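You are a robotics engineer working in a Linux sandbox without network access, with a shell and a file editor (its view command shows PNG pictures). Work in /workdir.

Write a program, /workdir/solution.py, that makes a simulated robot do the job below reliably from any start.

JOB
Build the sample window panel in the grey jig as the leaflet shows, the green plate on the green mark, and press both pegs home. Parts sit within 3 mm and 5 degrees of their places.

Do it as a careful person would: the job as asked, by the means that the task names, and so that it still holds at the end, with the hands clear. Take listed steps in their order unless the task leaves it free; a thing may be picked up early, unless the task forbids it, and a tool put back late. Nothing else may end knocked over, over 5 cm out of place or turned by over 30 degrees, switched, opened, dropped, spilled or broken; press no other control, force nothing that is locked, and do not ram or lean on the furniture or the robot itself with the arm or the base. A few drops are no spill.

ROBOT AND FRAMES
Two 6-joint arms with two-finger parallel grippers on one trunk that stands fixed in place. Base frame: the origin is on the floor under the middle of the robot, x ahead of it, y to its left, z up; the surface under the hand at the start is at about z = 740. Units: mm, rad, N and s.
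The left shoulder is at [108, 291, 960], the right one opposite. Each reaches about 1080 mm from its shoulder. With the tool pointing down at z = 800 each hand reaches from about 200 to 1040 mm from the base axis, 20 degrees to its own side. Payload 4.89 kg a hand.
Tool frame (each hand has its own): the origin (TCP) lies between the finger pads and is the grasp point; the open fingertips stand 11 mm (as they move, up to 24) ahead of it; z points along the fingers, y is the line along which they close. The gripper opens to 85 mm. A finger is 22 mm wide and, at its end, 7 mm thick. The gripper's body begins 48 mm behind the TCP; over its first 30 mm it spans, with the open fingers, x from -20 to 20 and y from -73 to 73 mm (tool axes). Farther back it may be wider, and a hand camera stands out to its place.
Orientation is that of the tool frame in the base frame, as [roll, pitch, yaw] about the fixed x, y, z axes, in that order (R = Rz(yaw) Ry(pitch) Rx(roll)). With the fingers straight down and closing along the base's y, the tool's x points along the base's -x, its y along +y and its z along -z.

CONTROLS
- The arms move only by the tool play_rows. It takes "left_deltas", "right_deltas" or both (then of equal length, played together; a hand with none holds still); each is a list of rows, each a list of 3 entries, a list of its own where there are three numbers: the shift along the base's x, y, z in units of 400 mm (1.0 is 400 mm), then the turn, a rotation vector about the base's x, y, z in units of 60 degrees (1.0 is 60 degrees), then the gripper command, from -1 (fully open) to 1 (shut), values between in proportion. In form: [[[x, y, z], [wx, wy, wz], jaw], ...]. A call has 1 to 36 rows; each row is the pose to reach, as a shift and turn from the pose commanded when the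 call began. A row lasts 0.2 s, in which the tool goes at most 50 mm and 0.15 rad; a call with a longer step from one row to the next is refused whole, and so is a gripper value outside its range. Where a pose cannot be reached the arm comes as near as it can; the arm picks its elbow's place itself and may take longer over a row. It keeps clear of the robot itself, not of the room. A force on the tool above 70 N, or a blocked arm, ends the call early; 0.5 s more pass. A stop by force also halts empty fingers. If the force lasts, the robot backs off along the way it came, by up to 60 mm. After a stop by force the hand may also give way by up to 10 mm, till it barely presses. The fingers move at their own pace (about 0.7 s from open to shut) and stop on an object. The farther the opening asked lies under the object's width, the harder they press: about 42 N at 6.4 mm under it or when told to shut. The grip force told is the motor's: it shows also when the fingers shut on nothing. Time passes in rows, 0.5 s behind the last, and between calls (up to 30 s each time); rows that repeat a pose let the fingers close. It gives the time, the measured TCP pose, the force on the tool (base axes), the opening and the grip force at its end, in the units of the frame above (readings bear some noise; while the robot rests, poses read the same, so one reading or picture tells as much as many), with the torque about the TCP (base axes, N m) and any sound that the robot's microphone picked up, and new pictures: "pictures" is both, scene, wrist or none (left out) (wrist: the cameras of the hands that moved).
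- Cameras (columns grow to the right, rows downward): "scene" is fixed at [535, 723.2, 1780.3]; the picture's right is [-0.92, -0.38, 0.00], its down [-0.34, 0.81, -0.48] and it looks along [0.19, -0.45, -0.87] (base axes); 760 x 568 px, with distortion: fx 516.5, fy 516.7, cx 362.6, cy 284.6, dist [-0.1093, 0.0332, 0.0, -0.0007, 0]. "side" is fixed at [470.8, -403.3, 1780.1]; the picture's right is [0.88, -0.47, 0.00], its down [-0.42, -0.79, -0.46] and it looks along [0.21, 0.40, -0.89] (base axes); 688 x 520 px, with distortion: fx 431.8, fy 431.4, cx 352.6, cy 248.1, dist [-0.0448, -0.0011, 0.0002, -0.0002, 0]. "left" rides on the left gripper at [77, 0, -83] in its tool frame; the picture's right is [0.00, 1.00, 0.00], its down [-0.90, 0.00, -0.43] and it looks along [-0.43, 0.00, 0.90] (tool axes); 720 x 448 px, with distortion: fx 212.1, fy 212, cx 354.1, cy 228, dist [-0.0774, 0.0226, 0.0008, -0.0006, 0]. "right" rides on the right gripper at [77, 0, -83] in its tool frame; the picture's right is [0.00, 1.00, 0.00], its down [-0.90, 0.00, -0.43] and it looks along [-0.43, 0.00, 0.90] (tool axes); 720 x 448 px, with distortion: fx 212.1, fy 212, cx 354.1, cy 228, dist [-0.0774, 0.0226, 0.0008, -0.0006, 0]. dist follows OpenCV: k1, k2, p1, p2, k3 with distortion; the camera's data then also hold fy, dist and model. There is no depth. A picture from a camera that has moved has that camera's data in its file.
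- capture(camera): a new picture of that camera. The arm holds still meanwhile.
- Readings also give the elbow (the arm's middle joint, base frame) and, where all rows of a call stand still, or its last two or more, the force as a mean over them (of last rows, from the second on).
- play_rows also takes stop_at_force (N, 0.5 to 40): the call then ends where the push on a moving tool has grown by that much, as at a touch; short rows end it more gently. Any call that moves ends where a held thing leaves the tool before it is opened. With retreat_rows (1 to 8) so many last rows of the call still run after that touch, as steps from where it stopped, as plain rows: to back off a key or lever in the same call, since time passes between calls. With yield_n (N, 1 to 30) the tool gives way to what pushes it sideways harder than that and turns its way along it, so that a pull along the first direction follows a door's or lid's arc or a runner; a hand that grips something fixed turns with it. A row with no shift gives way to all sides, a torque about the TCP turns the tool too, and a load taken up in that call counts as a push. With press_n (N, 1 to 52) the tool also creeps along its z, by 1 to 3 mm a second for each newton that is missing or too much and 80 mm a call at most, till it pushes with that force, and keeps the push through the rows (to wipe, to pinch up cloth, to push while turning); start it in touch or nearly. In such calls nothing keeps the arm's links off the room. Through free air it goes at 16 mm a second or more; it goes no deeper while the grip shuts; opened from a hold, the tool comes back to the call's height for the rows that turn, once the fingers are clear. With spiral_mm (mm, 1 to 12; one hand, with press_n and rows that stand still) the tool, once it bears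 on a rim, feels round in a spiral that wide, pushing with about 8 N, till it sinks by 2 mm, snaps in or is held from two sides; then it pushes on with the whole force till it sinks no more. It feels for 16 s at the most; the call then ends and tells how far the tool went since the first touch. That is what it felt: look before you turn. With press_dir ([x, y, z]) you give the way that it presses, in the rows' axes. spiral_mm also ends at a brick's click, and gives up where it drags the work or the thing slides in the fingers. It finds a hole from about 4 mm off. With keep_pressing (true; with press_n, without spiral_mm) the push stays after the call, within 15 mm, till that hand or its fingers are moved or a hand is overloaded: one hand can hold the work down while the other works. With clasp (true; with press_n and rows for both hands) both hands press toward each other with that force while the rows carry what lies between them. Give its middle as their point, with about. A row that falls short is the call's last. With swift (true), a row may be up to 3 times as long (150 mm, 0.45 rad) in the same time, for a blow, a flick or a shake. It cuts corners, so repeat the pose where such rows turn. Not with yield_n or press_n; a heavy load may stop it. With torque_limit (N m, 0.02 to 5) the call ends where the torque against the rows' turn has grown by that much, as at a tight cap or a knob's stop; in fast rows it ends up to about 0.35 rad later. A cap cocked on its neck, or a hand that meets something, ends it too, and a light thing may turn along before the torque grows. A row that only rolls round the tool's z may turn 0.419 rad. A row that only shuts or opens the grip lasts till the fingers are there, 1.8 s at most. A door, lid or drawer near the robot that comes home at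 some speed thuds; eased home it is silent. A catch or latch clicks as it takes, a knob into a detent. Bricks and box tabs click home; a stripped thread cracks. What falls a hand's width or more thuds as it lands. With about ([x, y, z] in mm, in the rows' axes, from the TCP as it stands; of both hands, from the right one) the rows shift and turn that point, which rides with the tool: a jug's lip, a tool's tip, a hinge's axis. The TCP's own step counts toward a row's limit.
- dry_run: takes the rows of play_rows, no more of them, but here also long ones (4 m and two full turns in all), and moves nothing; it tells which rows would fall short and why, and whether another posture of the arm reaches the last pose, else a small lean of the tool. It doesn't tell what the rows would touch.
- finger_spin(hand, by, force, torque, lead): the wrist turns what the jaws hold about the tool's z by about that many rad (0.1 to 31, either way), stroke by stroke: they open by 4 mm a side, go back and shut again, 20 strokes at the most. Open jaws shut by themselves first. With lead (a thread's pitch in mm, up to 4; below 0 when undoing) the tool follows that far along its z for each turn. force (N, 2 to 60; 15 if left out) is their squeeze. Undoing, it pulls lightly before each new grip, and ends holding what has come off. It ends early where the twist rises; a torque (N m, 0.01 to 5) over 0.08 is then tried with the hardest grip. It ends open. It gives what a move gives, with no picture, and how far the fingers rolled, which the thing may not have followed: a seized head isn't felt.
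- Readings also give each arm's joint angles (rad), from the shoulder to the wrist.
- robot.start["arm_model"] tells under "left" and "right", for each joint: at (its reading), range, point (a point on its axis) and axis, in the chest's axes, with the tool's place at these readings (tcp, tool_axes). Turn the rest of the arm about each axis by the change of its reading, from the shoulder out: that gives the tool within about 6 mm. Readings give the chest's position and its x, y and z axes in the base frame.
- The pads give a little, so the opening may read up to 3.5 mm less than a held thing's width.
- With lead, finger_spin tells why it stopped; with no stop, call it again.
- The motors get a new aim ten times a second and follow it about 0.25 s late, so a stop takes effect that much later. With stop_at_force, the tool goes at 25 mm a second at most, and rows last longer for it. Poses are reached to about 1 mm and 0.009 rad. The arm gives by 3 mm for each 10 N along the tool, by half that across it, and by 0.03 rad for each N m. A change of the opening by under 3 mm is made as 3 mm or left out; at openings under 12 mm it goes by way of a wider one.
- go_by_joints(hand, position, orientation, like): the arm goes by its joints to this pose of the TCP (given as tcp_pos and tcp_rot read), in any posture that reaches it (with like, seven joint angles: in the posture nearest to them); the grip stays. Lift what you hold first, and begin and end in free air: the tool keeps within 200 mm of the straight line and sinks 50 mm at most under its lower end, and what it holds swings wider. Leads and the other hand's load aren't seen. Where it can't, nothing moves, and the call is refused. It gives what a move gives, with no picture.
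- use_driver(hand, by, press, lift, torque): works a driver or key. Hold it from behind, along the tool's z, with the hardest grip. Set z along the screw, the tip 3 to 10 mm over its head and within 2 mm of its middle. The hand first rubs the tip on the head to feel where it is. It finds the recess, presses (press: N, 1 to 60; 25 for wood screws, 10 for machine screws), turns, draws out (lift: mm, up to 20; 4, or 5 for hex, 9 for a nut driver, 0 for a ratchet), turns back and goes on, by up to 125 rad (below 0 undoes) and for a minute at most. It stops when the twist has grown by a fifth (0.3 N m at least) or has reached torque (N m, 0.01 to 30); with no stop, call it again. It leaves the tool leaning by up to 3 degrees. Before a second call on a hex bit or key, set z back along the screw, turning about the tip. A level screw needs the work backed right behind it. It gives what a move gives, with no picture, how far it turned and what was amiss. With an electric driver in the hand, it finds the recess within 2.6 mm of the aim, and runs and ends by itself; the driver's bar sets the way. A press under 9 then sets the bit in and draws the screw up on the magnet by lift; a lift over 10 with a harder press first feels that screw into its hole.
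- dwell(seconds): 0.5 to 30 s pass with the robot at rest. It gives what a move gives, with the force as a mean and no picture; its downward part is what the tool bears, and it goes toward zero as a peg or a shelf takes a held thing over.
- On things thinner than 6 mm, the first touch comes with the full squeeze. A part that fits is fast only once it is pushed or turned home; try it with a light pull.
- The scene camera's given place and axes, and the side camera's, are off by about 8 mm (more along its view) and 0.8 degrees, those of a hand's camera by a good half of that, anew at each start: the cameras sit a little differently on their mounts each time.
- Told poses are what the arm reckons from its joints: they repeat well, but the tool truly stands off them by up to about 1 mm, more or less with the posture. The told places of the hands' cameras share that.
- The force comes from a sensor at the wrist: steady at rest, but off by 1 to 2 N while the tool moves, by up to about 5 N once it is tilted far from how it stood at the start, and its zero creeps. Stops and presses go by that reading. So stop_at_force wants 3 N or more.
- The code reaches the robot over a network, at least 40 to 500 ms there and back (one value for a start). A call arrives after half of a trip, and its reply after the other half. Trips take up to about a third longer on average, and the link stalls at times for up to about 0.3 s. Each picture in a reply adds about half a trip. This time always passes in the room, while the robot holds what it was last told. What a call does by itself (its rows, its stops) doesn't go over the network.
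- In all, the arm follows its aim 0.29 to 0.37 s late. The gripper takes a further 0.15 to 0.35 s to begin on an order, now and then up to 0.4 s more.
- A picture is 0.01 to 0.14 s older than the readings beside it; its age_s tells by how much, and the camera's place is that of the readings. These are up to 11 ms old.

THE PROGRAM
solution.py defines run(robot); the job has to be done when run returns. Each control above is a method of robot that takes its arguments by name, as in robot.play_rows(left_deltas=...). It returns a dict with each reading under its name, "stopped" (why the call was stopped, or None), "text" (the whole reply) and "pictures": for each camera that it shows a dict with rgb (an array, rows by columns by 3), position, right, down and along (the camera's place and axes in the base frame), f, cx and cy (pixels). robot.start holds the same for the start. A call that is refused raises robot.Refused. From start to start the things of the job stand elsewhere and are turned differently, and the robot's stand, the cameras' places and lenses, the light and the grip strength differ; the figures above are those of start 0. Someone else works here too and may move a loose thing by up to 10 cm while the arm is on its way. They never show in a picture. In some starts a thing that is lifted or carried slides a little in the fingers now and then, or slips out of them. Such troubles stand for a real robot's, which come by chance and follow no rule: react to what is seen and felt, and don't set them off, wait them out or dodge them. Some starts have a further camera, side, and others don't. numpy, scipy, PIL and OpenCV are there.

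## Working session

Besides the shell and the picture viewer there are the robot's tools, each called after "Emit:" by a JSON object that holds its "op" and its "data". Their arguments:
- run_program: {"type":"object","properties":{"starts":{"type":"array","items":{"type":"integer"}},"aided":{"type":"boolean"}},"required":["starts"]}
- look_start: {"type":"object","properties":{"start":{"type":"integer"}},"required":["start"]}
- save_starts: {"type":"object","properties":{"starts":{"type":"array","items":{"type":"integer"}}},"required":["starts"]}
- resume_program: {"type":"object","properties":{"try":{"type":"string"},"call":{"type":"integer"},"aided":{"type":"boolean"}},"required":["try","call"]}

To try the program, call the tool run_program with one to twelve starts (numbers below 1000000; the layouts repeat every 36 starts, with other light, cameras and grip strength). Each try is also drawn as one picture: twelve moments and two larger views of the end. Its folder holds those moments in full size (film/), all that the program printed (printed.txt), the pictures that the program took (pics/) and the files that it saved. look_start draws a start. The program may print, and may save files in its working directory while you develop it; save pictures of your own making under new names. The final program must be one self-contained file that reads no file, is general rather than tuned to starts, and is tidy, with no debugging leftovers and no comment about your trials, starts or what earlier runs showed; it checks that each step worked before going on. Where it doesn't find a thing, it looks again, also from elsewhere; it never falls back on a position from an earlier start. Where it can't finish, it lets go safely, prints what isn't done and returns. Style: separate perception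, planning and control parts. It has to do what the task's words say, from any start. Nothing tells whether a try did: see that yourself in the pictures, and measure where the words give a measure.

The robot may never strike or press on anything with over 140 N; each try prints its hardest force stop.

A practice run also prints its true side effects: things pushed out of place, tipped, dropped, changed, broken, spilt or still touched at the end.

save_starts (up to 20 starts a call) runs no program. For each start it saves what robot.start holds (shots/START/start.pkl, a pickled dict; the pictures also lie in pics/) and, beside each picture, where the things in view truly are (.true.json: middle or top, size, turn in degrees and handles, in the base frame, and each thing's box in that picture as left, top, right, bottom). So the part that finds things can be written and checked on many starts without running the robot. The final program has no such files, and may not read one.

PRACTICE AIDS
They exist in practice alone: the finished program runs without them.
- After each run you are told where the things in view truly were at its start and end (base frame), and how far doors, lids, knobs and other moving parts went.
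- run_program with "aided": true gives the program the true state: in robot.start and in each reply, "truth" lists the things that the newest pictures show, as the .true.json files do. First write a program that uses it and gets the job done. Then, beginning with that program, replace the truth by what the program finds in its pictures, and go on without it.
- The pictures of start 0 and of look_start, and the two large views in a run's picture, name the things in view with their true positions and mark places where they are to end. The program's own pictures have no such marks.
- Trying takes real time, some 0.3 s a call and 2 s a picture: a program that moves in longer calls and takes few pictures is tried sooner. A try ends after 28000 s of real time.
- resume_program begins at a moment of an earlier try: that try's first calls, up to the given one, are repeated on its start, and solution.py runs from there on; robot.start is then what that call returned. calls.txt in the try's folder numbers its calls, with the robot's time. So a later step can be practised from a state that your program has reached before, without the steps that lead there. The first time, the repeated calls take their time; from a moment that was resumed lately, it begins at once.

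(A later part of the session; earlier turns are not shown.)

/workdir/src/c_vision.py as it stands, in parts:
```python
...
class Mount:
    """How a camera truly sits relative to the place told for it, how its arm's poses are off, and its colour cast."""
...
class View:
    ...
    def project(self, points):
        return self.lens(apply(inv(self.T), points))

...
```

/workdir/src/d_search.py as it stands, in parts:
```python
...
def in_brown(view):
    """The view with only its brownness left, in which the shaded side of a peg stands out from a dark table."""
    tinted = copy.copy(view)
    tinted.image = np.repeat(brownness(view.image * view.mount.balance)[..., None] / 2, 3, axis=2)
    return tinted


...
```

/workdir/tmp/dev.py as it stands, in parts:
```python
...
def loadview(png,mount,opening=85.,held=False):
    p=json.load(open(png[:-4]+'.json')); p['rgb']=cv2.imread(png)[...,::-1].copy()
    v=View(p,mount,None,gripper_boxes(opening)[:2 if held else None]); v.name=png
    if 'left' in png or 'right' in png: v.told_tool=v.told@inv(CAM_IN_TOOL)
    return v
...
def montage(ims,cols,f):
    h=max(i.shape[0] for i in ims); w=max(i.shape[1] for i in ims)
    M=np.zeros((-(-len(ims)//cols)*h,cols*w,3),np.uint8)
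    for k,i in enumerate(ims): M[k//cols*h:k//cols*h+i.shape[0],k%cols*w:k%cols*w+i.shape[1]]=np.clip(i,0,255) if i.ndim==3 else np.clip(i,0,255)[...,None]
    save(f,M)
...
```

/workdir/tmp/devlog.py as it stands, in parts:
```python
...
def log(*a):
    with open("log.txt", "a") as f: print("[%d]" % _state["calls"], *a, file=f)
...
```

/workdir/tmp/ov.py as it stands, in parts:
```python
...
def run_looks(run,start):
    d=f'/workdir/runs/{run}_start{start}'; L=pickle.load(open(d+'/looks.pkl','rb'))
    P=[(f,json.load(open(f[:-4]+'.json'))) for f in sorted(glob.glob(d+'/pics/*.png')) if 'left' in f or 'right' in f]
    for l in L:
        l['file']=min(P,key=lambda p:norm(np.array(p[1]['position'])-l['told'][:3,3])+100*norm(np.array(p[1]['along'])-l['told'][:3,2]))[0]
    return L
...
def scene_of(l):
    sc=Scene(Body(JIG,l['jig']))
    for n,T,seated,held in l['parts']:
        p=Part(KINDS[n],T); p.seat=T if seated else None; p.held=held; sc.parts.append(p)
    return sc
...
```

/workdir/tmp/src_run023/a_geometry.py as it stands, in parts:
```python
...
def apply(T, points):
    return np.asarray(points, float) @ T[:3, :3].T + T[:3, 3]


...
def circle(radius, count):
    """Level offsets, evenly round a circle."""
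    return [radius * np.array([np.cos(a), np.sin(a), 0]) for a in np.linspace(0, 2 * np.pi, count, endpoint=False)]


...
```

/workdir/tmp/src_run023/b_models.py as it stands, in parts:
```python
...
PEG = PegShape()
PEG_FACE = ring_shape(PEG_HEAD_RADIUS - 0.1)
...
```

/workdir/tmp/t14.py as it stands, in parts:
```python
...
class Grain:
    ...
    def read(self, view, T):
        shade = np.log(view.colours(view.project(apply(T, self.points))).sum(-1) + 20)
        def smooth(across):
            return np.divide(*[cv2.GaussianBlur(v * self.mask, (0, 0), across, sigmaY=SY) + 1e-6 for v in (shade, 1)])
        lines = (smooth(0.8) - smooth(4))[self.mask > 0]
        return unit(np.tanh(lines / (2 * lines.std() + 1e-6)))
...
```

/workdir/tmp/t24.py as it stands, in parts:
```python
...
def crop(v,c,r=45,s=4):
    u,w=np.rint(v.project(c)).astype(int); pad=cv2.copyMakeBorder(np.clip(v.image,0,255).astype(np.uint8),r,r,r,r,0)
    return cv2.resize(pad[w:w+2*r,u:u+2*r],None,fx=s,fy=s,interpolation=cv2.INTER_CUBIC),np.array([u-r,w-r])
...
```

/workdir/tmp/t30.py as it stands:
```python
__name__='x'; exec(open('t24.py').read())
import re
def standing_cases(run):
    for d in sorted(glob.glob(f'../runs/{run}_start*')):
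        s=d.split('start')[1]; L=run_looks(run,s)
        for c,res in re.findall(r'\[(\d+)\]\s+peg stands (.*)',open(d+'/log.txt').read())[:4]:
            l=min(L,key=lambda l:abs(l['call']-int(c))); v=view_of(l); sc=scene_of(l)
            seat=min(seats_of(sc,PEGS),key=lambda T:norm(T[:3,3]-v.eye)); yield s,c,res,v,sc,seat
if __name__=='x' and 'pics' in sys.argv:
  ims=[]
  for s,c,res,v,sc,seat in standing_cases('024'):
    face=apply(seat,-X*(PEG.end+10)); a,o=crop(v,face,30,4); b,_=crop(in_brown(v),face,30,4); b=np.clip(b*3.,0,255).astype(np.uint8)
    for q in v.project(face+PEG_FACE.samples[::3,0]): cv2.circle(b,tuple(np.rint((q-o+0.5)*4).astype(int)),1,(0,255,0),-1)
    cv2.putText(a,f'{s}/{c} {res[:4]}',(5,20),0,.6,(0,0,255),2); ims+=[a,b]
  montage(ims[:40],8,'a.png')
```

View /workdir/tmp/a.png

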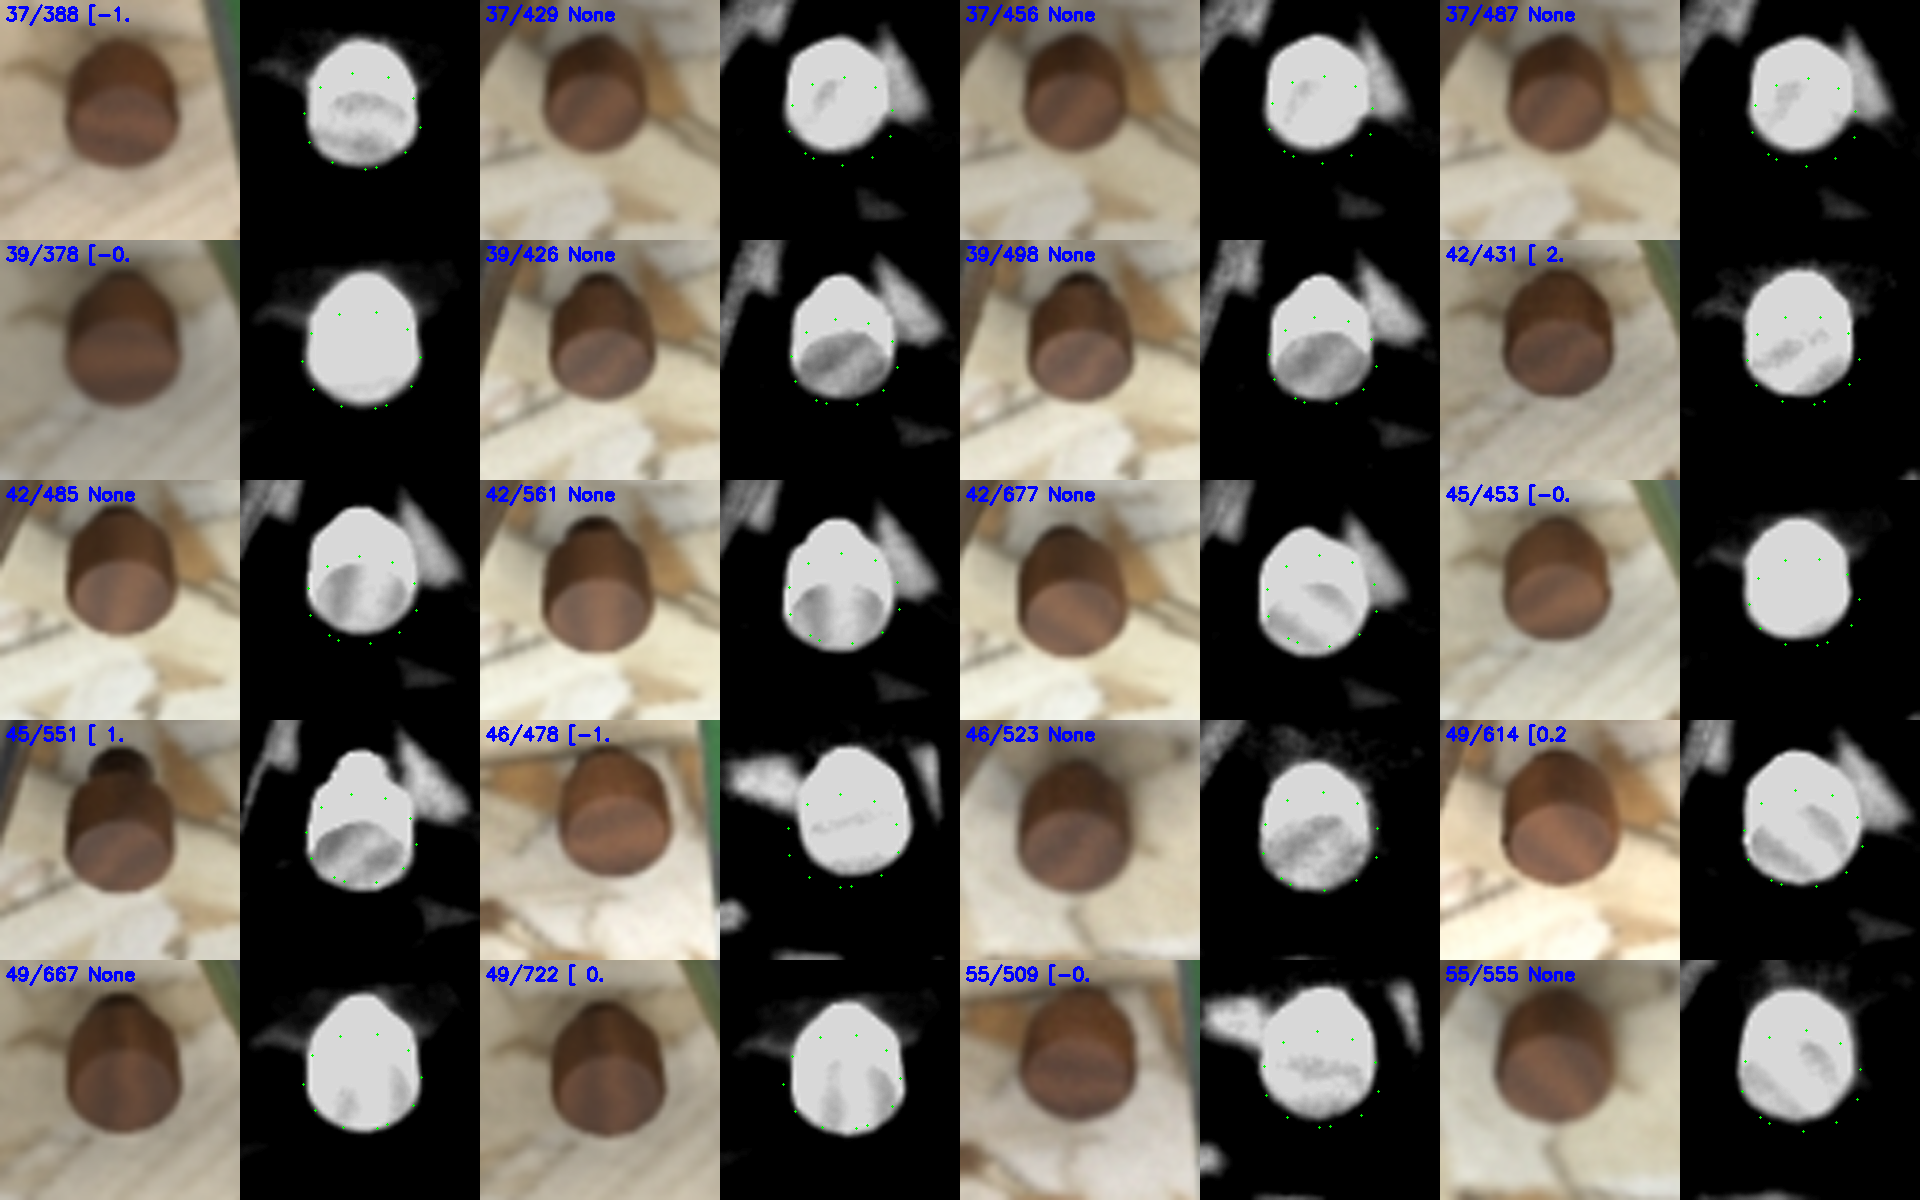

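```bash
cd /workdir/tmp && cat >> t30.py <<'EOF'
def held_cases(run):
    for d in sorted(glob.glob(f'../runs/{run}_start*')):
        s=d.split('start')[1]; L=run_looks(run,s)
        for c,res in re.findall(r'\[(\d+)\]\s+(sighted|TROUBLE the peg is not seen)',open(d+'/log.txt').read()):
            l=min(L,key=lambda l:abs(l['call']-int(c))); M=Mount(); M.T,M.arm_error,M.balance=l['mount']; v=loadview(l['file'],M,l['opening'],False); sc=scene_of(l)
            yield s,c,res,v,sc,[p for p in sc.parts if p.held][0]
if 'held' in sys.argv:
  ims=[]
  for s,c,res,v,sc,p in sorted(held_cases('024'),key=lambda c:c[2])[:12]:
    face=apply(p.T,-X*PEG.end); a,o=crop(v,face,50,3); b,_=crop(in_brown(v),face,50,3); b=np.clip(b*3.,0,255).astype(np.uint8)
    for q in v.project(face+PEG_FACE.samples[::2,0]): cv2.circle(b,tuple(np.rint((q-o+0.5)*3).astype(int)),1,(0,255,0),-1)
    cv2.putText(a,f'{s}/{c} {res[:4]}',(5,20),0,.6,(0,0,255),2); ims+=[a,b]
  montage(ims,6,'a.png')
EOF
python3 t30.py held; cd ..; grep -nE "seated at|proud|felt|TROUBLE|move " runs/024_start54/log.txt | sed -n '1,60p' | cut -c1-150 | awk 'NR>6' | head -42
```

```text
66:[134] move stud L c0.0 (s0 p0 r0 d28) [637.96, 360.22, 771.81, 0.0, 0.0, -4.28]
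87:[168]    seated at True [80.35, -0.68, 31.51, 0.0, -0.01, 89.87] [-0.5 -0.7 -0.  -0.5 -0.7  0. ]
89:[170] move trimmer L c2.7 (s0 p-16 r0 d28) [976.03, 174.23, 771.81, 0.0, 0.0, 123.5]
111:[205]    seated at True [-0.09, 75.26, 31.47, -0.0, 0.0, 179.89] [ 0.   0.7 -0.  -0.   0.5 -0. ]
113:[208] move trimmer R* c10.3 (s-18 p35 r7 d28) [990.07, -2.9, 771.81, 0.0, 0.0, 83.78]
118:[222] move trimmer R c0.0 (s0 p0 r0 d28) [545.12, -8.44, 771.81, 0.0, 0.0, 89.84]
139:[256]    seated at True [-0.25, -74.03, 31.47, -0.0, -0.0, -0.09] [ 0.   1.2 -0.   0.   1.4 -0. ]
141:[258] move insulation block R c0.0 (s0 p0 r0 d11) [613.3, -438.6, 770.81, 0.0, 0.0, 170.97]
163:[296] move insulation block R* c0.0 (s0 p0 r0 d28) [928.11, -420.81, 770.81, 0.0, 0.0, 84.69]
168:[310] move insulation block L c0.0 (s0 p0 r0 d11) [545.32, -10.32, 770.81, 0.0, 0.0, 119.47]
193:[353]    seated at True [-81.31, 0.19, 31.53, -0.0, 0.0, -89.94] [-0.6 -0.   0.   0.2 -0.   0. ]
196:[353]    seated at False [80.85, 0.05, 31.5, 0.0, 0.0, 89.88] [0. 0. 0. 0. 0. 0.]
199:[354]    seated at False [80.85, 0.05, 31.5, 0.0, 0.0, 89.88] [0. 0. 0. 0. 0. 0.]
202:[358]    seated at False [80.85, 0.05, 31.5, 0.0, 0.0, 89.88] [0. 0. 0. 0. 0. 0.]
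203:[358] TROUBLE the stud is not home
207:[372]    seated at True [81.25, 0.05, 31.5, 0.0, -0.0, 89.98] [ 0.6 -0.  -0.   0.2 -0.   0. ]
210:[377]    seated at True [-81.15, 0.2, 31.49, -0.0, 0.0, -89.93] [-0.4  0.  -0.   0.4  0.  -0. ]
213:[377]    seated at False [80.85, 0.05, 31.5, 0.0, 0.0, 89.88] [0. 0. 0. 0. 0. 0.]
216:[378]    seated at False [80.85, 0.05, 31.5, 0.0, 0.0, 89.88] [0. 0. 0. 0. 0. 0.]
219:[382]    seated at False [80.85, 0.05, 31.5, 0.0, 0.0, 89.88] [0. 0. 0. 0. 0. 0.]
220:[382] TROUBLE the stud is not home
224:[396]    seated at True [81.13, 0.04, 31.49, 0.0, -0.0, 89.85] [ 0.2 -0.  -0.   0.4 -0.  -0. ]
227:[401]    seated at True [-81.16, 0.19, 31.51, -0.0, 0.01, -89.95] [-0.4 -0.   0.   0.3 -0.  -0. ]
230:[401]    seated at False [80.85, 0.05, 31.5, 0.0, 0.0, 89.88] [0. 0. 0. 0. 0. 0.]
233:[402]    seated at False [80.85, 0.05, 31.5, 0.0, 0.0, 89.88] [0. 0. 0. 0. 0. 0.]
236:[406]    seated at False [80.85, 0.05, 31.5, 0.0, 0.0, 89.88] [0. 0. 0. 0. 0. 0.]
237:[406] TROUBLE the stud is not home
239:[419] TROUBLE no hand can take the stud
241:[431] TROUBLE no hand can take the stud
245:[445]    seated at True [81.0, 0.04, 31.49, 0.0, -0.0, 89.87] [ 0.1 -0.  -0.   0.2 -0.  -0. ]
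248:[450]    seated at True [-81.21, 0.2, 31.53, -0.0, 0.0, -89.94] [-0.4  0.   0.   0.3  0.   0. ]
251:[450]    seated at False [80.85, 0.05, 31.5, 0.0, 0.0, 89.88] [0. 0. 0. 0. 0. 0.]
254:[451]    seated at False [80.85, 0.05, 31.5, 0.0, 0.0, 89.88] [0. 0. 0. 0. 0. 0.]
257:[455]    seated at False [80.85, 0.05, 31.5, 0.0, 0.0, 89.88] [0. 0. 0. 0. 0. 0.]
258:[455] TROUBLE the stud is not home
262:[469]    seated at True [80.99, 0.05, 31.49, 0.0, -0.0, 89.85] [ 0.1 -0.  -0.   0.2 -0.  -0. ]
265:[474]    seated at True [-80.95, 0.2, 31.5, -0.0, 0.01, -89.95] [-0.2  0.   0.   0.6  0.  -0. ]
268:[474]    seated at False [80.85, 0.05, 31.5, 0.0, 0.0, 89.88] [0. 0. 0. 0. 0. 0.]
271:[475]    seated at False [80.85, 0.05, 31.5, 0.0, 0.0, 89.88] [0. 0. 0. 0. 0. 0.]
274:[479]    seated at False [80.85, 0.05, 31.5, 0.0, 0.0, 89.88] [0. 0. 0. 0. 0. 0.]
275:[479] TROUBLE the stud is not home
279:[493]    seated at True [81.43, 0.05, 31.5, 0.0, -0.0, 89.96] [ 0.7  0.  -0.   0.4  0.  -0. ]
```

View /workdir/tmp/a.png

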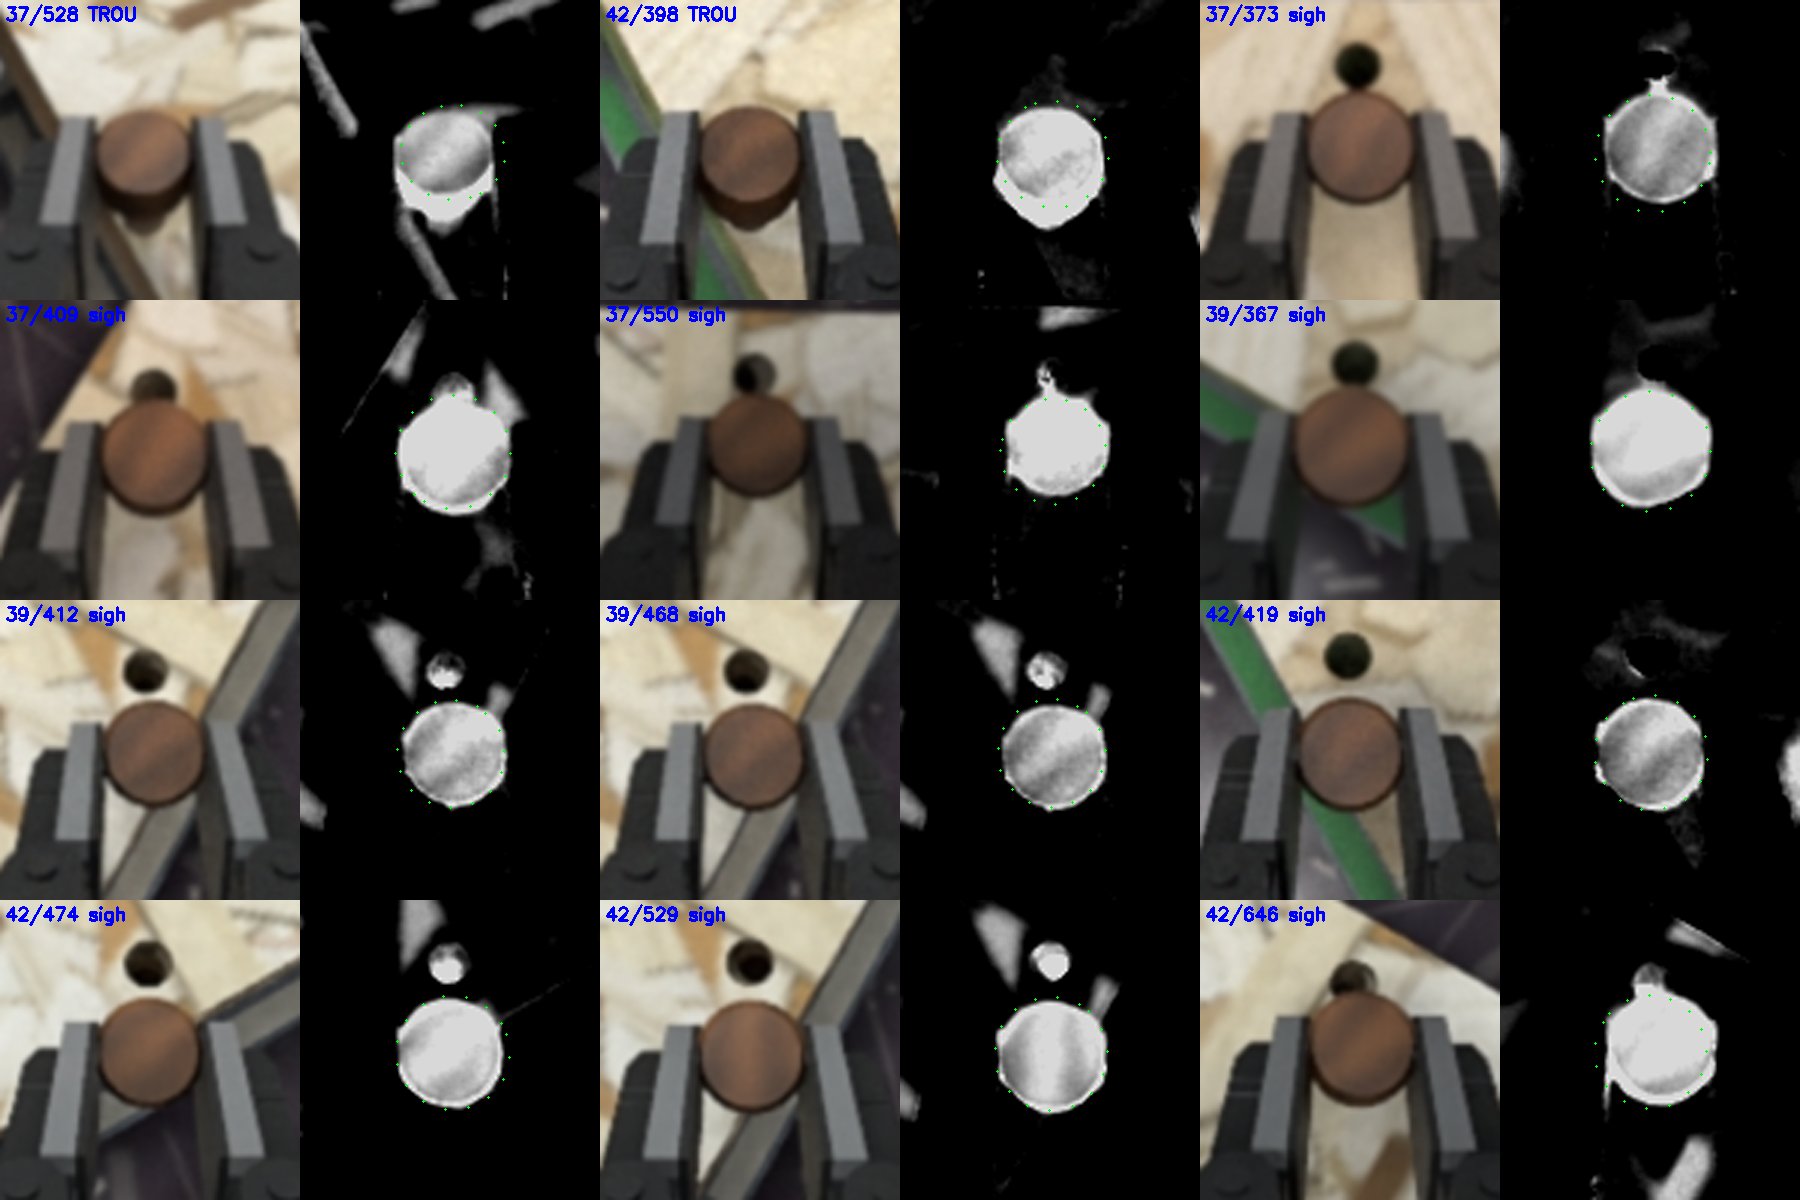

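```bash
cd /workdir && grep -hE "move peg" runs/024_start37/log.txt runs/024_start42/log.txt | cut -c1-60; sed -n '188,203p' runs/024_start54/log.txt | cut -c1-140; cd tmp; python3 ov.py 024 54 351 353 354 372
```

```text
[364] move peg L c0.0 (s-7 p52 r0 d11) [619.52, 676.78, 749.
[400] move peg L c1.4 (s-8 p45 r0 d12) [889.59, 607.08, 749.
[502] move peg L* c2.0 (s-9 p34 r0 d15) [630.75, -50.82, 830
[519] move peg R c4.0 (s-9 p32 r0 d15) [398.08, 108.64, 749.
[540] move peg R c0.0 (s-7 p52 r0 d11) [396.11, 111.2, 749.4
[389] move peg L c4.0 (s-9 p32 r0 d15) [838.98, 516.26, 748.
[410] move peg L c0.0 (s-7 p52 r0 d11) [396.08, 11.13, 748.7
[439] move peg L* c0.1 (s-13 p10 r-0 d20) [941.6, 369.85, 74
[465] move peg R c0.0 (s-7 p52 r0 d11) [434.59, 50.77, 748.7
[502] move peg L* c11.4 (s-11 p62 r-7 d8) [631.81, -147.8, 8
[520] move peg R c0.0 (s-7 p52 r0 d11) [399.28, 13.39, 748.7
[576] move peg L* c7.4 (s-11 p61 r4 d8) [630.24, -149.69, 82
[596] move peg R c0.0 (s-7 p52 r0 d11) [390.7, 133.04, 748.7
[619] move peg L* c4.0 (s0 p9 r-10 d13) [501.35, 82.6, 766.7
[636] move peg R c1.4 (s-8 p45 r0 d12) [402.05, 136.13, 748.
[341]    down off(part axes) [-2.9  0.3 17. ] mrad [-3.6  1.1 -1.8] [-0.5  0.   0.7]
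[347]       pressed off [ 0.5 -0.3 -0.6] [-3.4  1.3 14.1]
[348]    block height -0.6
[353]     refit_seated stud True [0.94] [ 1.4 -0.7  1. ] [-1.1  7.7  1.5]
[353]     refit_seated stud True [0.9] [-1.7  0.1 -1. ] [ 1.1 -7.6 -0.4]
[353]    seated at True [-81.31, 0.19, 31.53, -0.0, 0.0, -89.94] [-0.6 -0.   0.   0.2 -0.   0. ]
[353]     refit_seated stud False [0.0] [ 0.7 -0.5 -0. ] [-0.   0.1  0.2]
[353]     refit_seated stud False [0.0] [0. 0. 0.] [0. 0. 0.]
[353]    seated at False [80.85, 0.05, 31.5, 0.0, 0.0, 89.88] [0. 0. 0. 0. 0. 0.]
[354]     refit_seated stud False [0.0] [0. 0. 0.] [0. 0. 0.]
[354]     refit_seated stud False [0.0] [0. 0. 0.] [0. 0. 0.]
[354]    seated at False [80.85, 0.05, 31.5, 0.0, 0.0, 89.88] [0. 0. 0. 0. 0. 0.]
[358]     refit_seated stud False [0.0] [0. 0. 0.] [0. 0. 0.]
[358]     refit_seated stud False [0.0] [0. 0. 0.] [0. 0. 0.]
[358]    seated at False [80.85, 0.05, 31.5, 0.0, 0.0, 89.88] [0. 0. 0. 0. 0. 0.]
[358] TROUBLE the stud is not home
```

View /workdir/tmp/a.png

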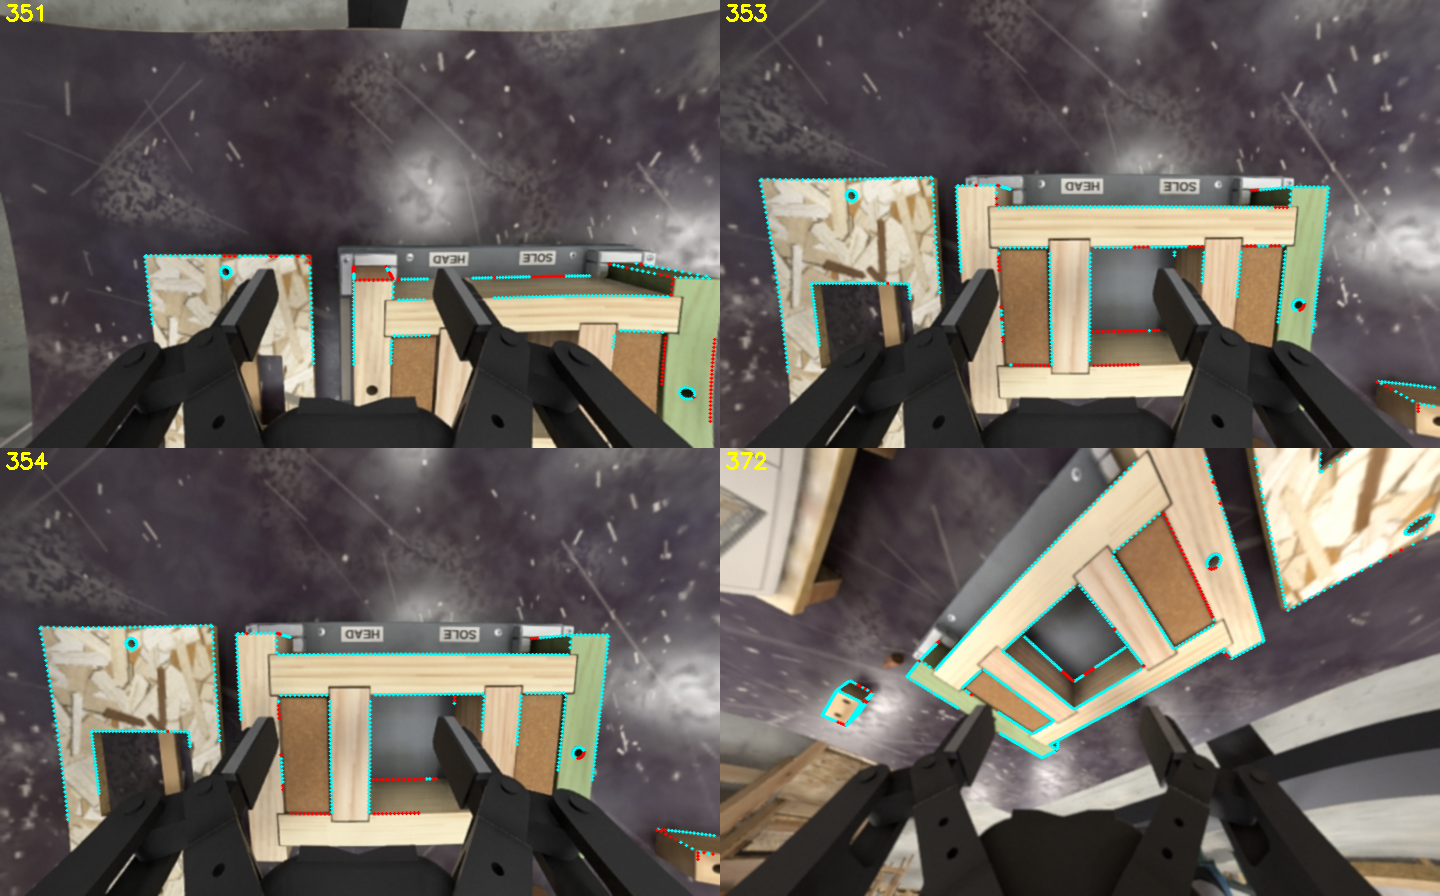

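```bash
cd /workdir && grep -hE "move peg [LR] c|sighted|not seen" runs/024_start*/log.txt | awk '/move/{c=$5} /sighted/{print c, "ok"} /not seen/{print c,"FAIL"}' | sort | uniq -c; for s in 45 49; do echo == $s; awk '/move peg/{f=1} f' runs/024_start$s/log.txt | grep -vE "gripped|pressed|set down|refit_seated" | cut -c1-130 | head -48; done
```

```text
     30 c0.0 ok
      3 c1.4 ok
      2 c4.0 FAIL
== 45
[433] move peg L c0.0 (s-7 p52 r0 d11) [894.88, 268.44, 749.24, 0.0, 10.0, -31.02]
[435]     refit peg True [0.92, 0.35] [-0.7 -0.2 -0.1] [ 0.4  0.  -2.1]
[442]       sighted [-0.6 -0.6  0. ] [-0.5 -0.8 -0.7] misfit [-0.4  1.2 -0. ]
[444]       dab [-0.2 -0.  -4.3] [-0.4 -0.3  1.1]
[446]       dab [-0.3 -0.1 -7.7] [-0.6 -0.   0.4]
[448]       dab [-0.3 -0.3 -1.7] [-0.5 -0.7 -2.5]
[449]       firm [-0.1 -0.3 -7.3] [-1.6  0.1 10.8]
[449]    down off [ 0.2 -1.2  9.9] [ 0.7 -1.5 10.8]
[453]    peg stands [-0.9  0.3 10.1]
[459]    peg height 0.0
[459] TROUBLE no hand can take the peg
[471]     refit peg stand True [1.0] [-1.  -2.6  0. ] [0.  0.  1.1]
[471]     refit peg True [0.8, 0.49] [-0.2 -0.4 -0. ] [-3.1  0.  17.9]
[473]     refit peg True [0.76, 0.44] [-1.1 -0.7 -0.2] [  7.8  -0.  -44.3]
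[473] move peg L* c11.4 (s-11 p53 r2 d8) [820.37, 359.06, 749.24, 0.0, 10.0, 58.44]
[477]     refit peg True [0.94, 0.56] [ 0.6 -0.4  0.1] [-5.2  0.  29.5]
[479] STOP stopped in row 1 (left hand): the held thing left the tool; the commanded pose is now the measured one
[480] TROUBLE the fingers did not close on the peg
[493]     refit peg stand True [1.0] [ 1.  -0.3  0. ] [ 0.   0.  -1.7]
[493]     refit peg True [0.63, 0.52] [9.1 3.  1.6] [-53.8  -0.  305. ]
[495]     refit peg True [0.82, 0.67] [ 0.9 -1.2  0.2] [-27.9   0.  158. ]
[495] move peg L* c3.8 (s1 p10 r10 d17) [824.36, 369.48, 749.24, 0.0, 10.0, 87.1]
[497]     refit peg True [0.8, 0.56] [ 1.6 -0.2  0.3] [-4.1 -0.  23.4]
[510]    seated at True [0.78, 0.52, 67.57, -0.02, -0.05, 90.06] [ 1.2  0.4 -0.1  0.3  0.4  0.2]
[512]     refit peg True [0.95, 0.33] [ 4.3 -0.9  0.8] [  5.4   0.  -30.7]
[512] move peg R c0.0 (s-7 p52 r0 d11) [447.88, 83.07, 749.24, 0.0, 10.0, 58.22]
[514]     refit peg True [0.96, 0.33] [ 2.  -0.4  0.4] [-0.  -0.   0.2]
[522]       sighted [0.9 0.1 0. ] [ 0.3 -1.9  1.7] misfit [ 1.2 -0.4 -0. ]
[524]       dab [-0.  -0.1 -6.9] [-0.5  0.7  0.1]
[526]       dab [ 0.1 -0.2 -7.9] [-0.6  0.6 -0.6]
[528]       dab [-0.   0.1 -0.6] [ 0.3 -0.4 -1.5]
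[530]       dab [ 0.6  0.  -1.2] [-0.   0.4 -0.5]
[532]       dab [-0.8  0.3 -1.2] [ 0.2 -0.2 -1.3]
[534]       dab [ 0.8 -0.2  0.7] [-0.1  0.3 -0.1]
[536]       dab [-0.8 -0.3  0.7] [-0.5  0.2 -0.2]
[538]       dab [-0.2 -0.   0.6] [-0.  -0.1 -0.3]
[540]       dab [ 0.4 -0.4 -1.1] [-0.5 -0.5 -1. ]
[542]       dab [0.3 0.4 1. ] [-0.6  0.2 -0.6]
[544]       dab [0.1 0.2 0.5] [ 0.2  0.5 -0.8]
[546]       dab [ 0.3  0.6 -2.7] [ 0.4 -0.1 -4.4]
[547]       firm [ 0.1  0.3 -5.6] [0.2 0.6 0.4]
[547]    down off [0.3 0.1 9.1] [ 0.1 -0.6  0.4]
[551]    peg stands [ 1.3  0.2 12.9]
[557]    peg height 1.3
== 49
[489] move peg L c0.0 (s-7 p52 r0 d11) [958.78, 369.0, 748.94, -0.0, 10.0, -84.18]
[491]     refit peg True [0.96, 0.19] [-0.1  0.3 -0. ] [-5.3 -0.  30.2]
[498]       sighted [-0.5 -0.   0. ] [ 0.1 -0.  -1.6] misfit [-0.5 -0.5 -0. ]
[500]       dab [ 0.5 -0.1 -2.9] [0. 0. 1.]
[502]       dab [-0.  -0.1 -7.9] [-0.3  0.2  0.4]
[504]       dab [-0.1 -0.  -0.8] [ 0.1 -0.2 -0.1]
[506]       dab [-0.8  0.5  0.2] [-0.1  0.6 -0.1]
[508]       dab [-0.1 -0.5  0.6] [-0.9  0.1 -0.1]
[510]       dab [ 0.2 -0.9 -0.1] [-0.1 -0.3  0.7]
[512]       dab [0.8 0.2 0.5] [ 0.8 -1.   0.1]
[514]       dab [0.2 0.6 0.6] [0.1 0.  0.5]
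[516]       dab [-0.6 -0.3  1.2] [ 0.1 -0.3  0.4]
[518]       dab [-0.5  0.5  1.4] [0.2 0.1 0.4]
[520]       dab [ 0.1 -1.   1.6] [-0.2 -0.2  1. ]
[522]       dab [-0.8  0.   0.1] [-0.5 -0.5  0.3]
[524]       dab [0.9 0.1 1.4] [-0.  -0.6  0.4]
[526]       dab [-0.2 -0.3  0.8] [-0.  -0.9 -0.1]
[528]       dab [0.5 0.3 1.6] [ 0.7 -0.4  0.5]
[530]       dab [0.1 0.2 1.3] [0.8 0.  0.7]
[532]       dab [0.1 0.1 1.5] [0.8 0.1 0.6]
[534]       dab [ 0.3 -0.6  1.5] [0.7 0.4 0.4]
[536]       dab [-0.3  0.5  1.5] [0.9 0.3 0.7]
[538]       dab [-0.2 -0.1  1.6] [ 0.1 -0.3  0.9]
[540]       dab [-0.2 -0.1  1.6] [ 0.4 -0.   0.6]
[540] TROUBLE the peg did not find the plate's hole
[552]    seated at True [0.7, -3.32, 67.53, -0.03, -0.06, 89.3] [-1.6 -3.8 -0.1  2.7 -3.8  0.2]
[553]    seated at True [0.51, -3.37, 67.36, -0.02, -0.02, 89.29] [-1.8 -3.9 -0.2  2.6 -3.9 -0.1]
[557]    seated at True [0.82, -3.46, 67.55, -0.02, -0.03, 89.33] [-1.4 -4.  -0.   2.8 -4.   0.1]
[557] TROUBLE the board is not home
[569]     refit board True [0.95] [-0.1 -0.  -0.1] [0.3 0.5 0.4]
[571]     refit board True [0.98] [-0.7  0.1  0. ] [ 0.   0.  -1.5]
[571] move board R c0.0 (s0 p0 r0 d8) [632.07, -44.35, 825.54, 0.0, 0.0, 89.34]
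[573]     refit board True [0.82] [ 0.3 -0.1  0. ] [ 0.   0.  -0.5]
[579]       watch 1.9 1.9 [-0.3  1.   0.1 -5.9] [-0.3  1.1  0.1  0.7] 
[581]    down off(part axes) [ 0.2 -0.   0.5] mrad [ 3.6 -0.   0.8] [-1.1  1.   0.7]
[584]    seated at True [0.36, 0.93, 67.75, 0.02, -0.0, 90.17] [0.4 0.4 0.2 0.  0.4 0.3]
[588]    seated at True [0.19, 1.26, 67.49, -0.03, -0.03, 90.21] [ 0.4  0.8 -0.1 -0.2  0.8  0.1]
[590]     refit peg True [0.95, 0.37] [ 3.9 -1.6  0.7] [-1.2 -0.   6.7]
[590] move peg R c0.0 (s-7 p52 r0 d11) [397.9, -36.5, 748.94, 0.0, 10.0, 90.47]
[592]     refit peg True [1.0, 0.35] [1.7 0.1 0.3] [ 0.2 -0.  -1. ]
[599]       sighted [0.1 0.5 0. ] [ 1.4 -0.2  0.1] misfit [ 0.8 -0.4 -0. ]
[601]       dab [-0.6  0.2 -4.6] [0.3 0.1 0.6]
[603]       dab [ 0.5  0.  -8.5] [-0.5  0.   0.2]
[605]       dab [ 0.1  0.  -0.3] [-0.4  0.  -0.2]
[607]       dab [ 0.3 -0.2 -0.1] [-0.4 -0.6  0.6]
[609]       dab [ 0.5 -0.4 -1.4] [ 0.7 -1.  -0.4]
[610]       firm [ 0.1  0.5 -8.1] [ 4.  -4.8 11.6]
[610]    down off [1.7 0.9 8.8] [-4.8 -4.  11.6]
```

```bash
cd /workdir && awk -F'[][]' '$2>=350 && $2<=380' runs/024_start46/log.txt | cut -c1-140 | grep -v "refit_seated"; echo; awk -F'[][]' '$2>=300 && $2<=372' runs/024_start49/log.txt | cut -c1-140| grep -v "refit_seated"; echo; awk -F'[][]' '$2>=285 && $2<=365' runs/024_start55/log.txt | cut -c1-140| grep -v "refit_seated"
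```

```text
[351]     refit insulation block True [0.98] [0. 0. 0.] [ 0.   0.  -5.7]
[353]    gripped 46.4 22.7 [-0.3  0.3  0.4]
[358]    set down off(part axes) [-0.   0.4  0.1] mrad [ 3.6 -0.  -0.8] [-0.1 -0.5  0.2]
[363]     refit insulation block True [0.98] [0.1 1.6 0. ] [ 0.  -0.   0.9]
[363] move insulation block L c0.0 (s0 p0 r0 d11) [493.7, 40.3, 771.97, 0.0, 0.0, 60.13]
[365]     refit insulation block False [0.27] [0. 0. 0.] [0. 0. 0.]
[365]     refit insulation block False [0.14, 0.25, 0.32, 0.33, 0.33, 0.29, 0.29, 0.12] [0. 0. 0.] [0. 0. 0.]
[365] TROUBLE the insulation block is not where it was
[378]     refit board True [0.98] [ 0.6 -0.   0. ] [0.  0.  0.5]
[378]     refit insulation block False [0.19] [0. 0. 0.] [0. 0. 0.]
[378]     refit insulation block False [0.23, 0.16, 0.16, 0.14, 0.13, 0.14, 0.15, 0.21] [0. 0. 0.] [0. 0. 0.]
[378]    found insulation block [425.68, 32.06, 771.97, 0.0, 0.0, 60.3]

[302]       watch 1.91 1.91 [-1.   0.6  0.2  3.8] [-1.   0.6  0.2 -1.6] 
[303] STOP stopped in row 4 (right hand): the held thing left the tool; the commanded pose is now the measured one
[303] TROUBLE the insulation block has slipped out of the fingers
[315]     refit board True [0.91] [ 0.1 -0.2  0. ] [0.  0.  0.6]
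[315]    found insulation block [632.57, -161.02, 788.54, 0.0, 0.0, 0.1]
[318]       pressed off [ 1.3 -0.8 45.6] [-3.9 -4.9 18.1]
[319]       pressed off [ 1.4 -0.8 45.6] [-3.4 -4.8 15.3]
[320]    block height 45.6
[320] TROUBLE the insulation block is not home
[332]     refit board True [0.89] [-0.1 -0.   0. ] [0.  0.  1.3]
[332]     refit insulation block False [0.16] [0. 0. 0.] [0. 0. 0.]
[332]     refit insulation block False [0.16, 0.27, 0.32, 0.27, 0.13, 0.53, 0.53, 0.43] [0. 0. 0.] [0. 0. 0.]
[332]    fallen insulation block 0.86 [631.1, -152.75, 832.97, -48.69, -0.27, 0.45]
[332]    found insulation block [631.1, -152.75, 832.97, -48.69, -0.26, 0.45]
[337]     refit insulation block True [0.91] [ 4.2 -0.7 -1.8] [-3.9 -1.5  0.5]
[337] move insulation block L* c8.5 (s0 p0 r-15 d16) [635.33, -154.48, 832.33, -48.91, -0.3, 0.53]
[339]     refit insulation block True [0.68] [1.2 0.4 0.1] [-0.8  0.9 -0.3]
[341]    gripped 49.2 24.5 [-0.1  1.  -0.4]
[345]    set down off(part axes) [ 0.1 -0.3  2.8] mrad [-1.6 -6.5  2.4] [-0.1 -0.4  0.6]
[352]    seated at True [-80.74, -0.2, 31.46, 0.01, -0.0, -89.9] [-0.1  0.  -0.1  0.4  0.  -0. ]
[352]    seated at True [0.79, 161.48, 31.58, 0.0, 0.0, -179.89] [0.8 0.7 0.1 0.8 0.3 0.1]
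[352]    seated at True [0.6, -161.53, 31.34, 0.01, -0.01, -0.04] [ 0.6 -0.5 -0.2  0.6 -0.6 -0.2]
[352]    seated at True [0.85, -74.37, 31.42, -0.01, 0.0, -179.92] [-0.   0.  -0.1 -0.   0.3 -0.1]
[352]    seated at True [0.92, 75.36, 31.42, -0.01, 0.0, -0.03] [ 0.   0.1 -0.1  0.  -0.3 -0.1]
[352]    seated at True [81.92, 0.09, 31.51, 0.0, 0.0, 89.93] [0.7 0.  0.  0.9 0.  0. ]
[354]     refit insulation block False [0.18] [0. 0. 0.] [0. 0. 0.]
[354]     refit insulation block True [0.77, 0.11, 0.07, 0.12, 0.22, 0.15, 0.2, 0.9] [ -7.9 -13.7   0. ] [ 0. -0. -1.]
[354] move insulation block R c0.0 (s0 p0 r0 d11) [403.9, 185.87, 770.54, 0.0, 0.0, 60.03]
[356]     refit insulation block False [0.15] [0. 0. 0.] [0. 0. 0.]
[356]     refit insulation block False [0.18, 0.11, 0.28, 0.05, 0.31, 0.3, 0.14, 0.07] [0. 0. 0.] [0. 0. 0.]
[356] TROUBLE the insulation block is not where it was
[370]     refit insulation block False [0.09] [0. 0. 0.] [0. 0. 0.]
[370]     refit insulation block False [0.08, 0.12, 0.1, 0.11, 0.09, 0.1, 0.08, 0.09] [0. 0. 0.] [0. 0. 0.]
[370]    found insulation block [321.47, 183.41, 770.54, 0.0, 0.0, 59.94]

[285]       pressed off [ 0.2 -0.  -0.1] [-3.2  1.6 15. ]
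[286]    block height -0.1
[289]     refit insulation block True [0.98] [1.2 1.1 0. ] [ 0.   0.  -3.2]
[289] move insulation block L c0.0 (s0 p0 r0 d11) [428.39, -327.37, 770.66, 0.0, 0.0, 142.71]
[291]     refit insulation block True [0.97] [-0.2  0.4  0. ] [0.  0.  1.4]
[293]    gripped 46.4 39.1 [-0.5 -0.3 -0.5]
[296] STOP stopped in row 10 (left hand): the held thing left the tool; the commanded pose is now the measured one
[296] TROUBLE the insulation block has slipped out of the fingers
[309]     refit board True [0.96] [ 0.2 -0.5  0. ] [ 0.   0.  -0.5]
[309]    found insulation block [477.93, -212.66, 770.66, 0.0, 0.0, 4.45]
[315]    seated at True [81.71, -0.08, 31.5, 0.0, -0.0, 90.01] [ 1.4 -0.  -0.   0.2 -0.   0. ]
[315]    seated at True [-81.08, -0.02, 31.35, 0.02, 0.0, -89.93] [-0.8 -0.  -0.1  0.7 -0.  -0.2]
[315]    seated at True [0.27, 161.37, 31.45, 0.01, 0.0, -179.59] [ 0.3  1.  -0.   0.3 -0.3 -0.1]
[315]    seated at True [0.28, -161.34, 31.42, -0.0, 0.0, 0.0] [ 0.3 -0.3 -0.1  0.3 -0.3 -0.1]
[315]    seated at True [0.11, -74.34, 31.48, 0.01, -0.0, 0.24] [-0.   1.1 -0.  -0.   0.6 -0. ]
[315]    seated at True [0.62, 75.2, 31.52, -0.0, -0.0, 0.55] [0.  0.4 0.  0.  0.3 0. ]
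[317]     refit insulation block True [1.0] [-0.9  1.   0. ] [0. 0. 0.]
[317] move insulation block L c0.0 (s0 p0 r0 d11) [476.94, -211.72, 770.66, 0.0, 0.0, 4.45]
[319]     refit insulation block True [0.85] [ 0.3 -0.   0. ] [  0.   0. -71.]
[319] TROUBLE the insulation block has been moved
[333]     refit board True [0.98] [-0.1  0.2  0. ] [ 0.   0.  -0.5]
[333]     refit insulation block False [0.28] [0. 0. 0.] [0. 0. 0.]
[333]     refit insulation block False [0.31, 0.32, 0.16, 0.29, 0.26, 0.18, 0.22, 0.26] [0. 0. 0.] [0. 0. 0.]
[333]    found insulation block [443.27, -155.43, 770.66, 0.0, 0.0, 4.53]
[338]    seated at True [81.5, -0.08, 31.62, 0.0, -0.0, 90.01] [ 1.2 -0.   0.1 -0.   0.   0.1]
[338]    seated at True [-81.13, -0.01, 31.39, 0.01, -0.0, -90.01] [-0.7  0.  -0.1  0.5  0.  -0.1]
[338]    seated at True [0.18, 161.51, 31.46, 0.01, 0.01, -179.59] [ 0.2  1.2 -0.   0.2 -0.2 -0.1]
[338]    seated at True [0.25, -161.32, 31.46, 0.01, -0.0, -0.04] [ 0.3 -0.3 -0.   0.3 -0.4 -0. ]
[338]    seated at True [0.11, -74.19, 31.55, 0.0, -0.0, 0.12] [-0.   1.3  0.  -0.   0.6  0. ]
[338]    seated at True [0.62, 75.23, 31.57, -0.0, -0.0, 0.54] [-0.   0.4  0.1 -0.   0.4  0.1]
[340]     refit insulation block True [0.98] [-0.7  0.9  0. ] [0.  0.  1.7]
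[340] move insulation block L c0.0 (s0 p0 r0 d11) [442.51, -154.59, 770.66, 0.0, 0.0, 4.63]
[342]     refit insulation block True [0.85] [-0.1  0.   0. ] [ 0.   0.  -4.3]
[344]    gripped 46.4 38.9 [0.1 0.  0.4]
[346] STOP stopped in row 5 (left hand): the held thing left the tool; the commanded pose is now the measured one
[346] TROUBLE the insulation block has slipped out of the fingers
[360]     refit board True [0.98] [-0.2 -0.1  0. ] [0.  0.  1.3]
[360]    found insulation block [441.18, -158.81, 770.66, 0.0, 0.0, 0.48]
```

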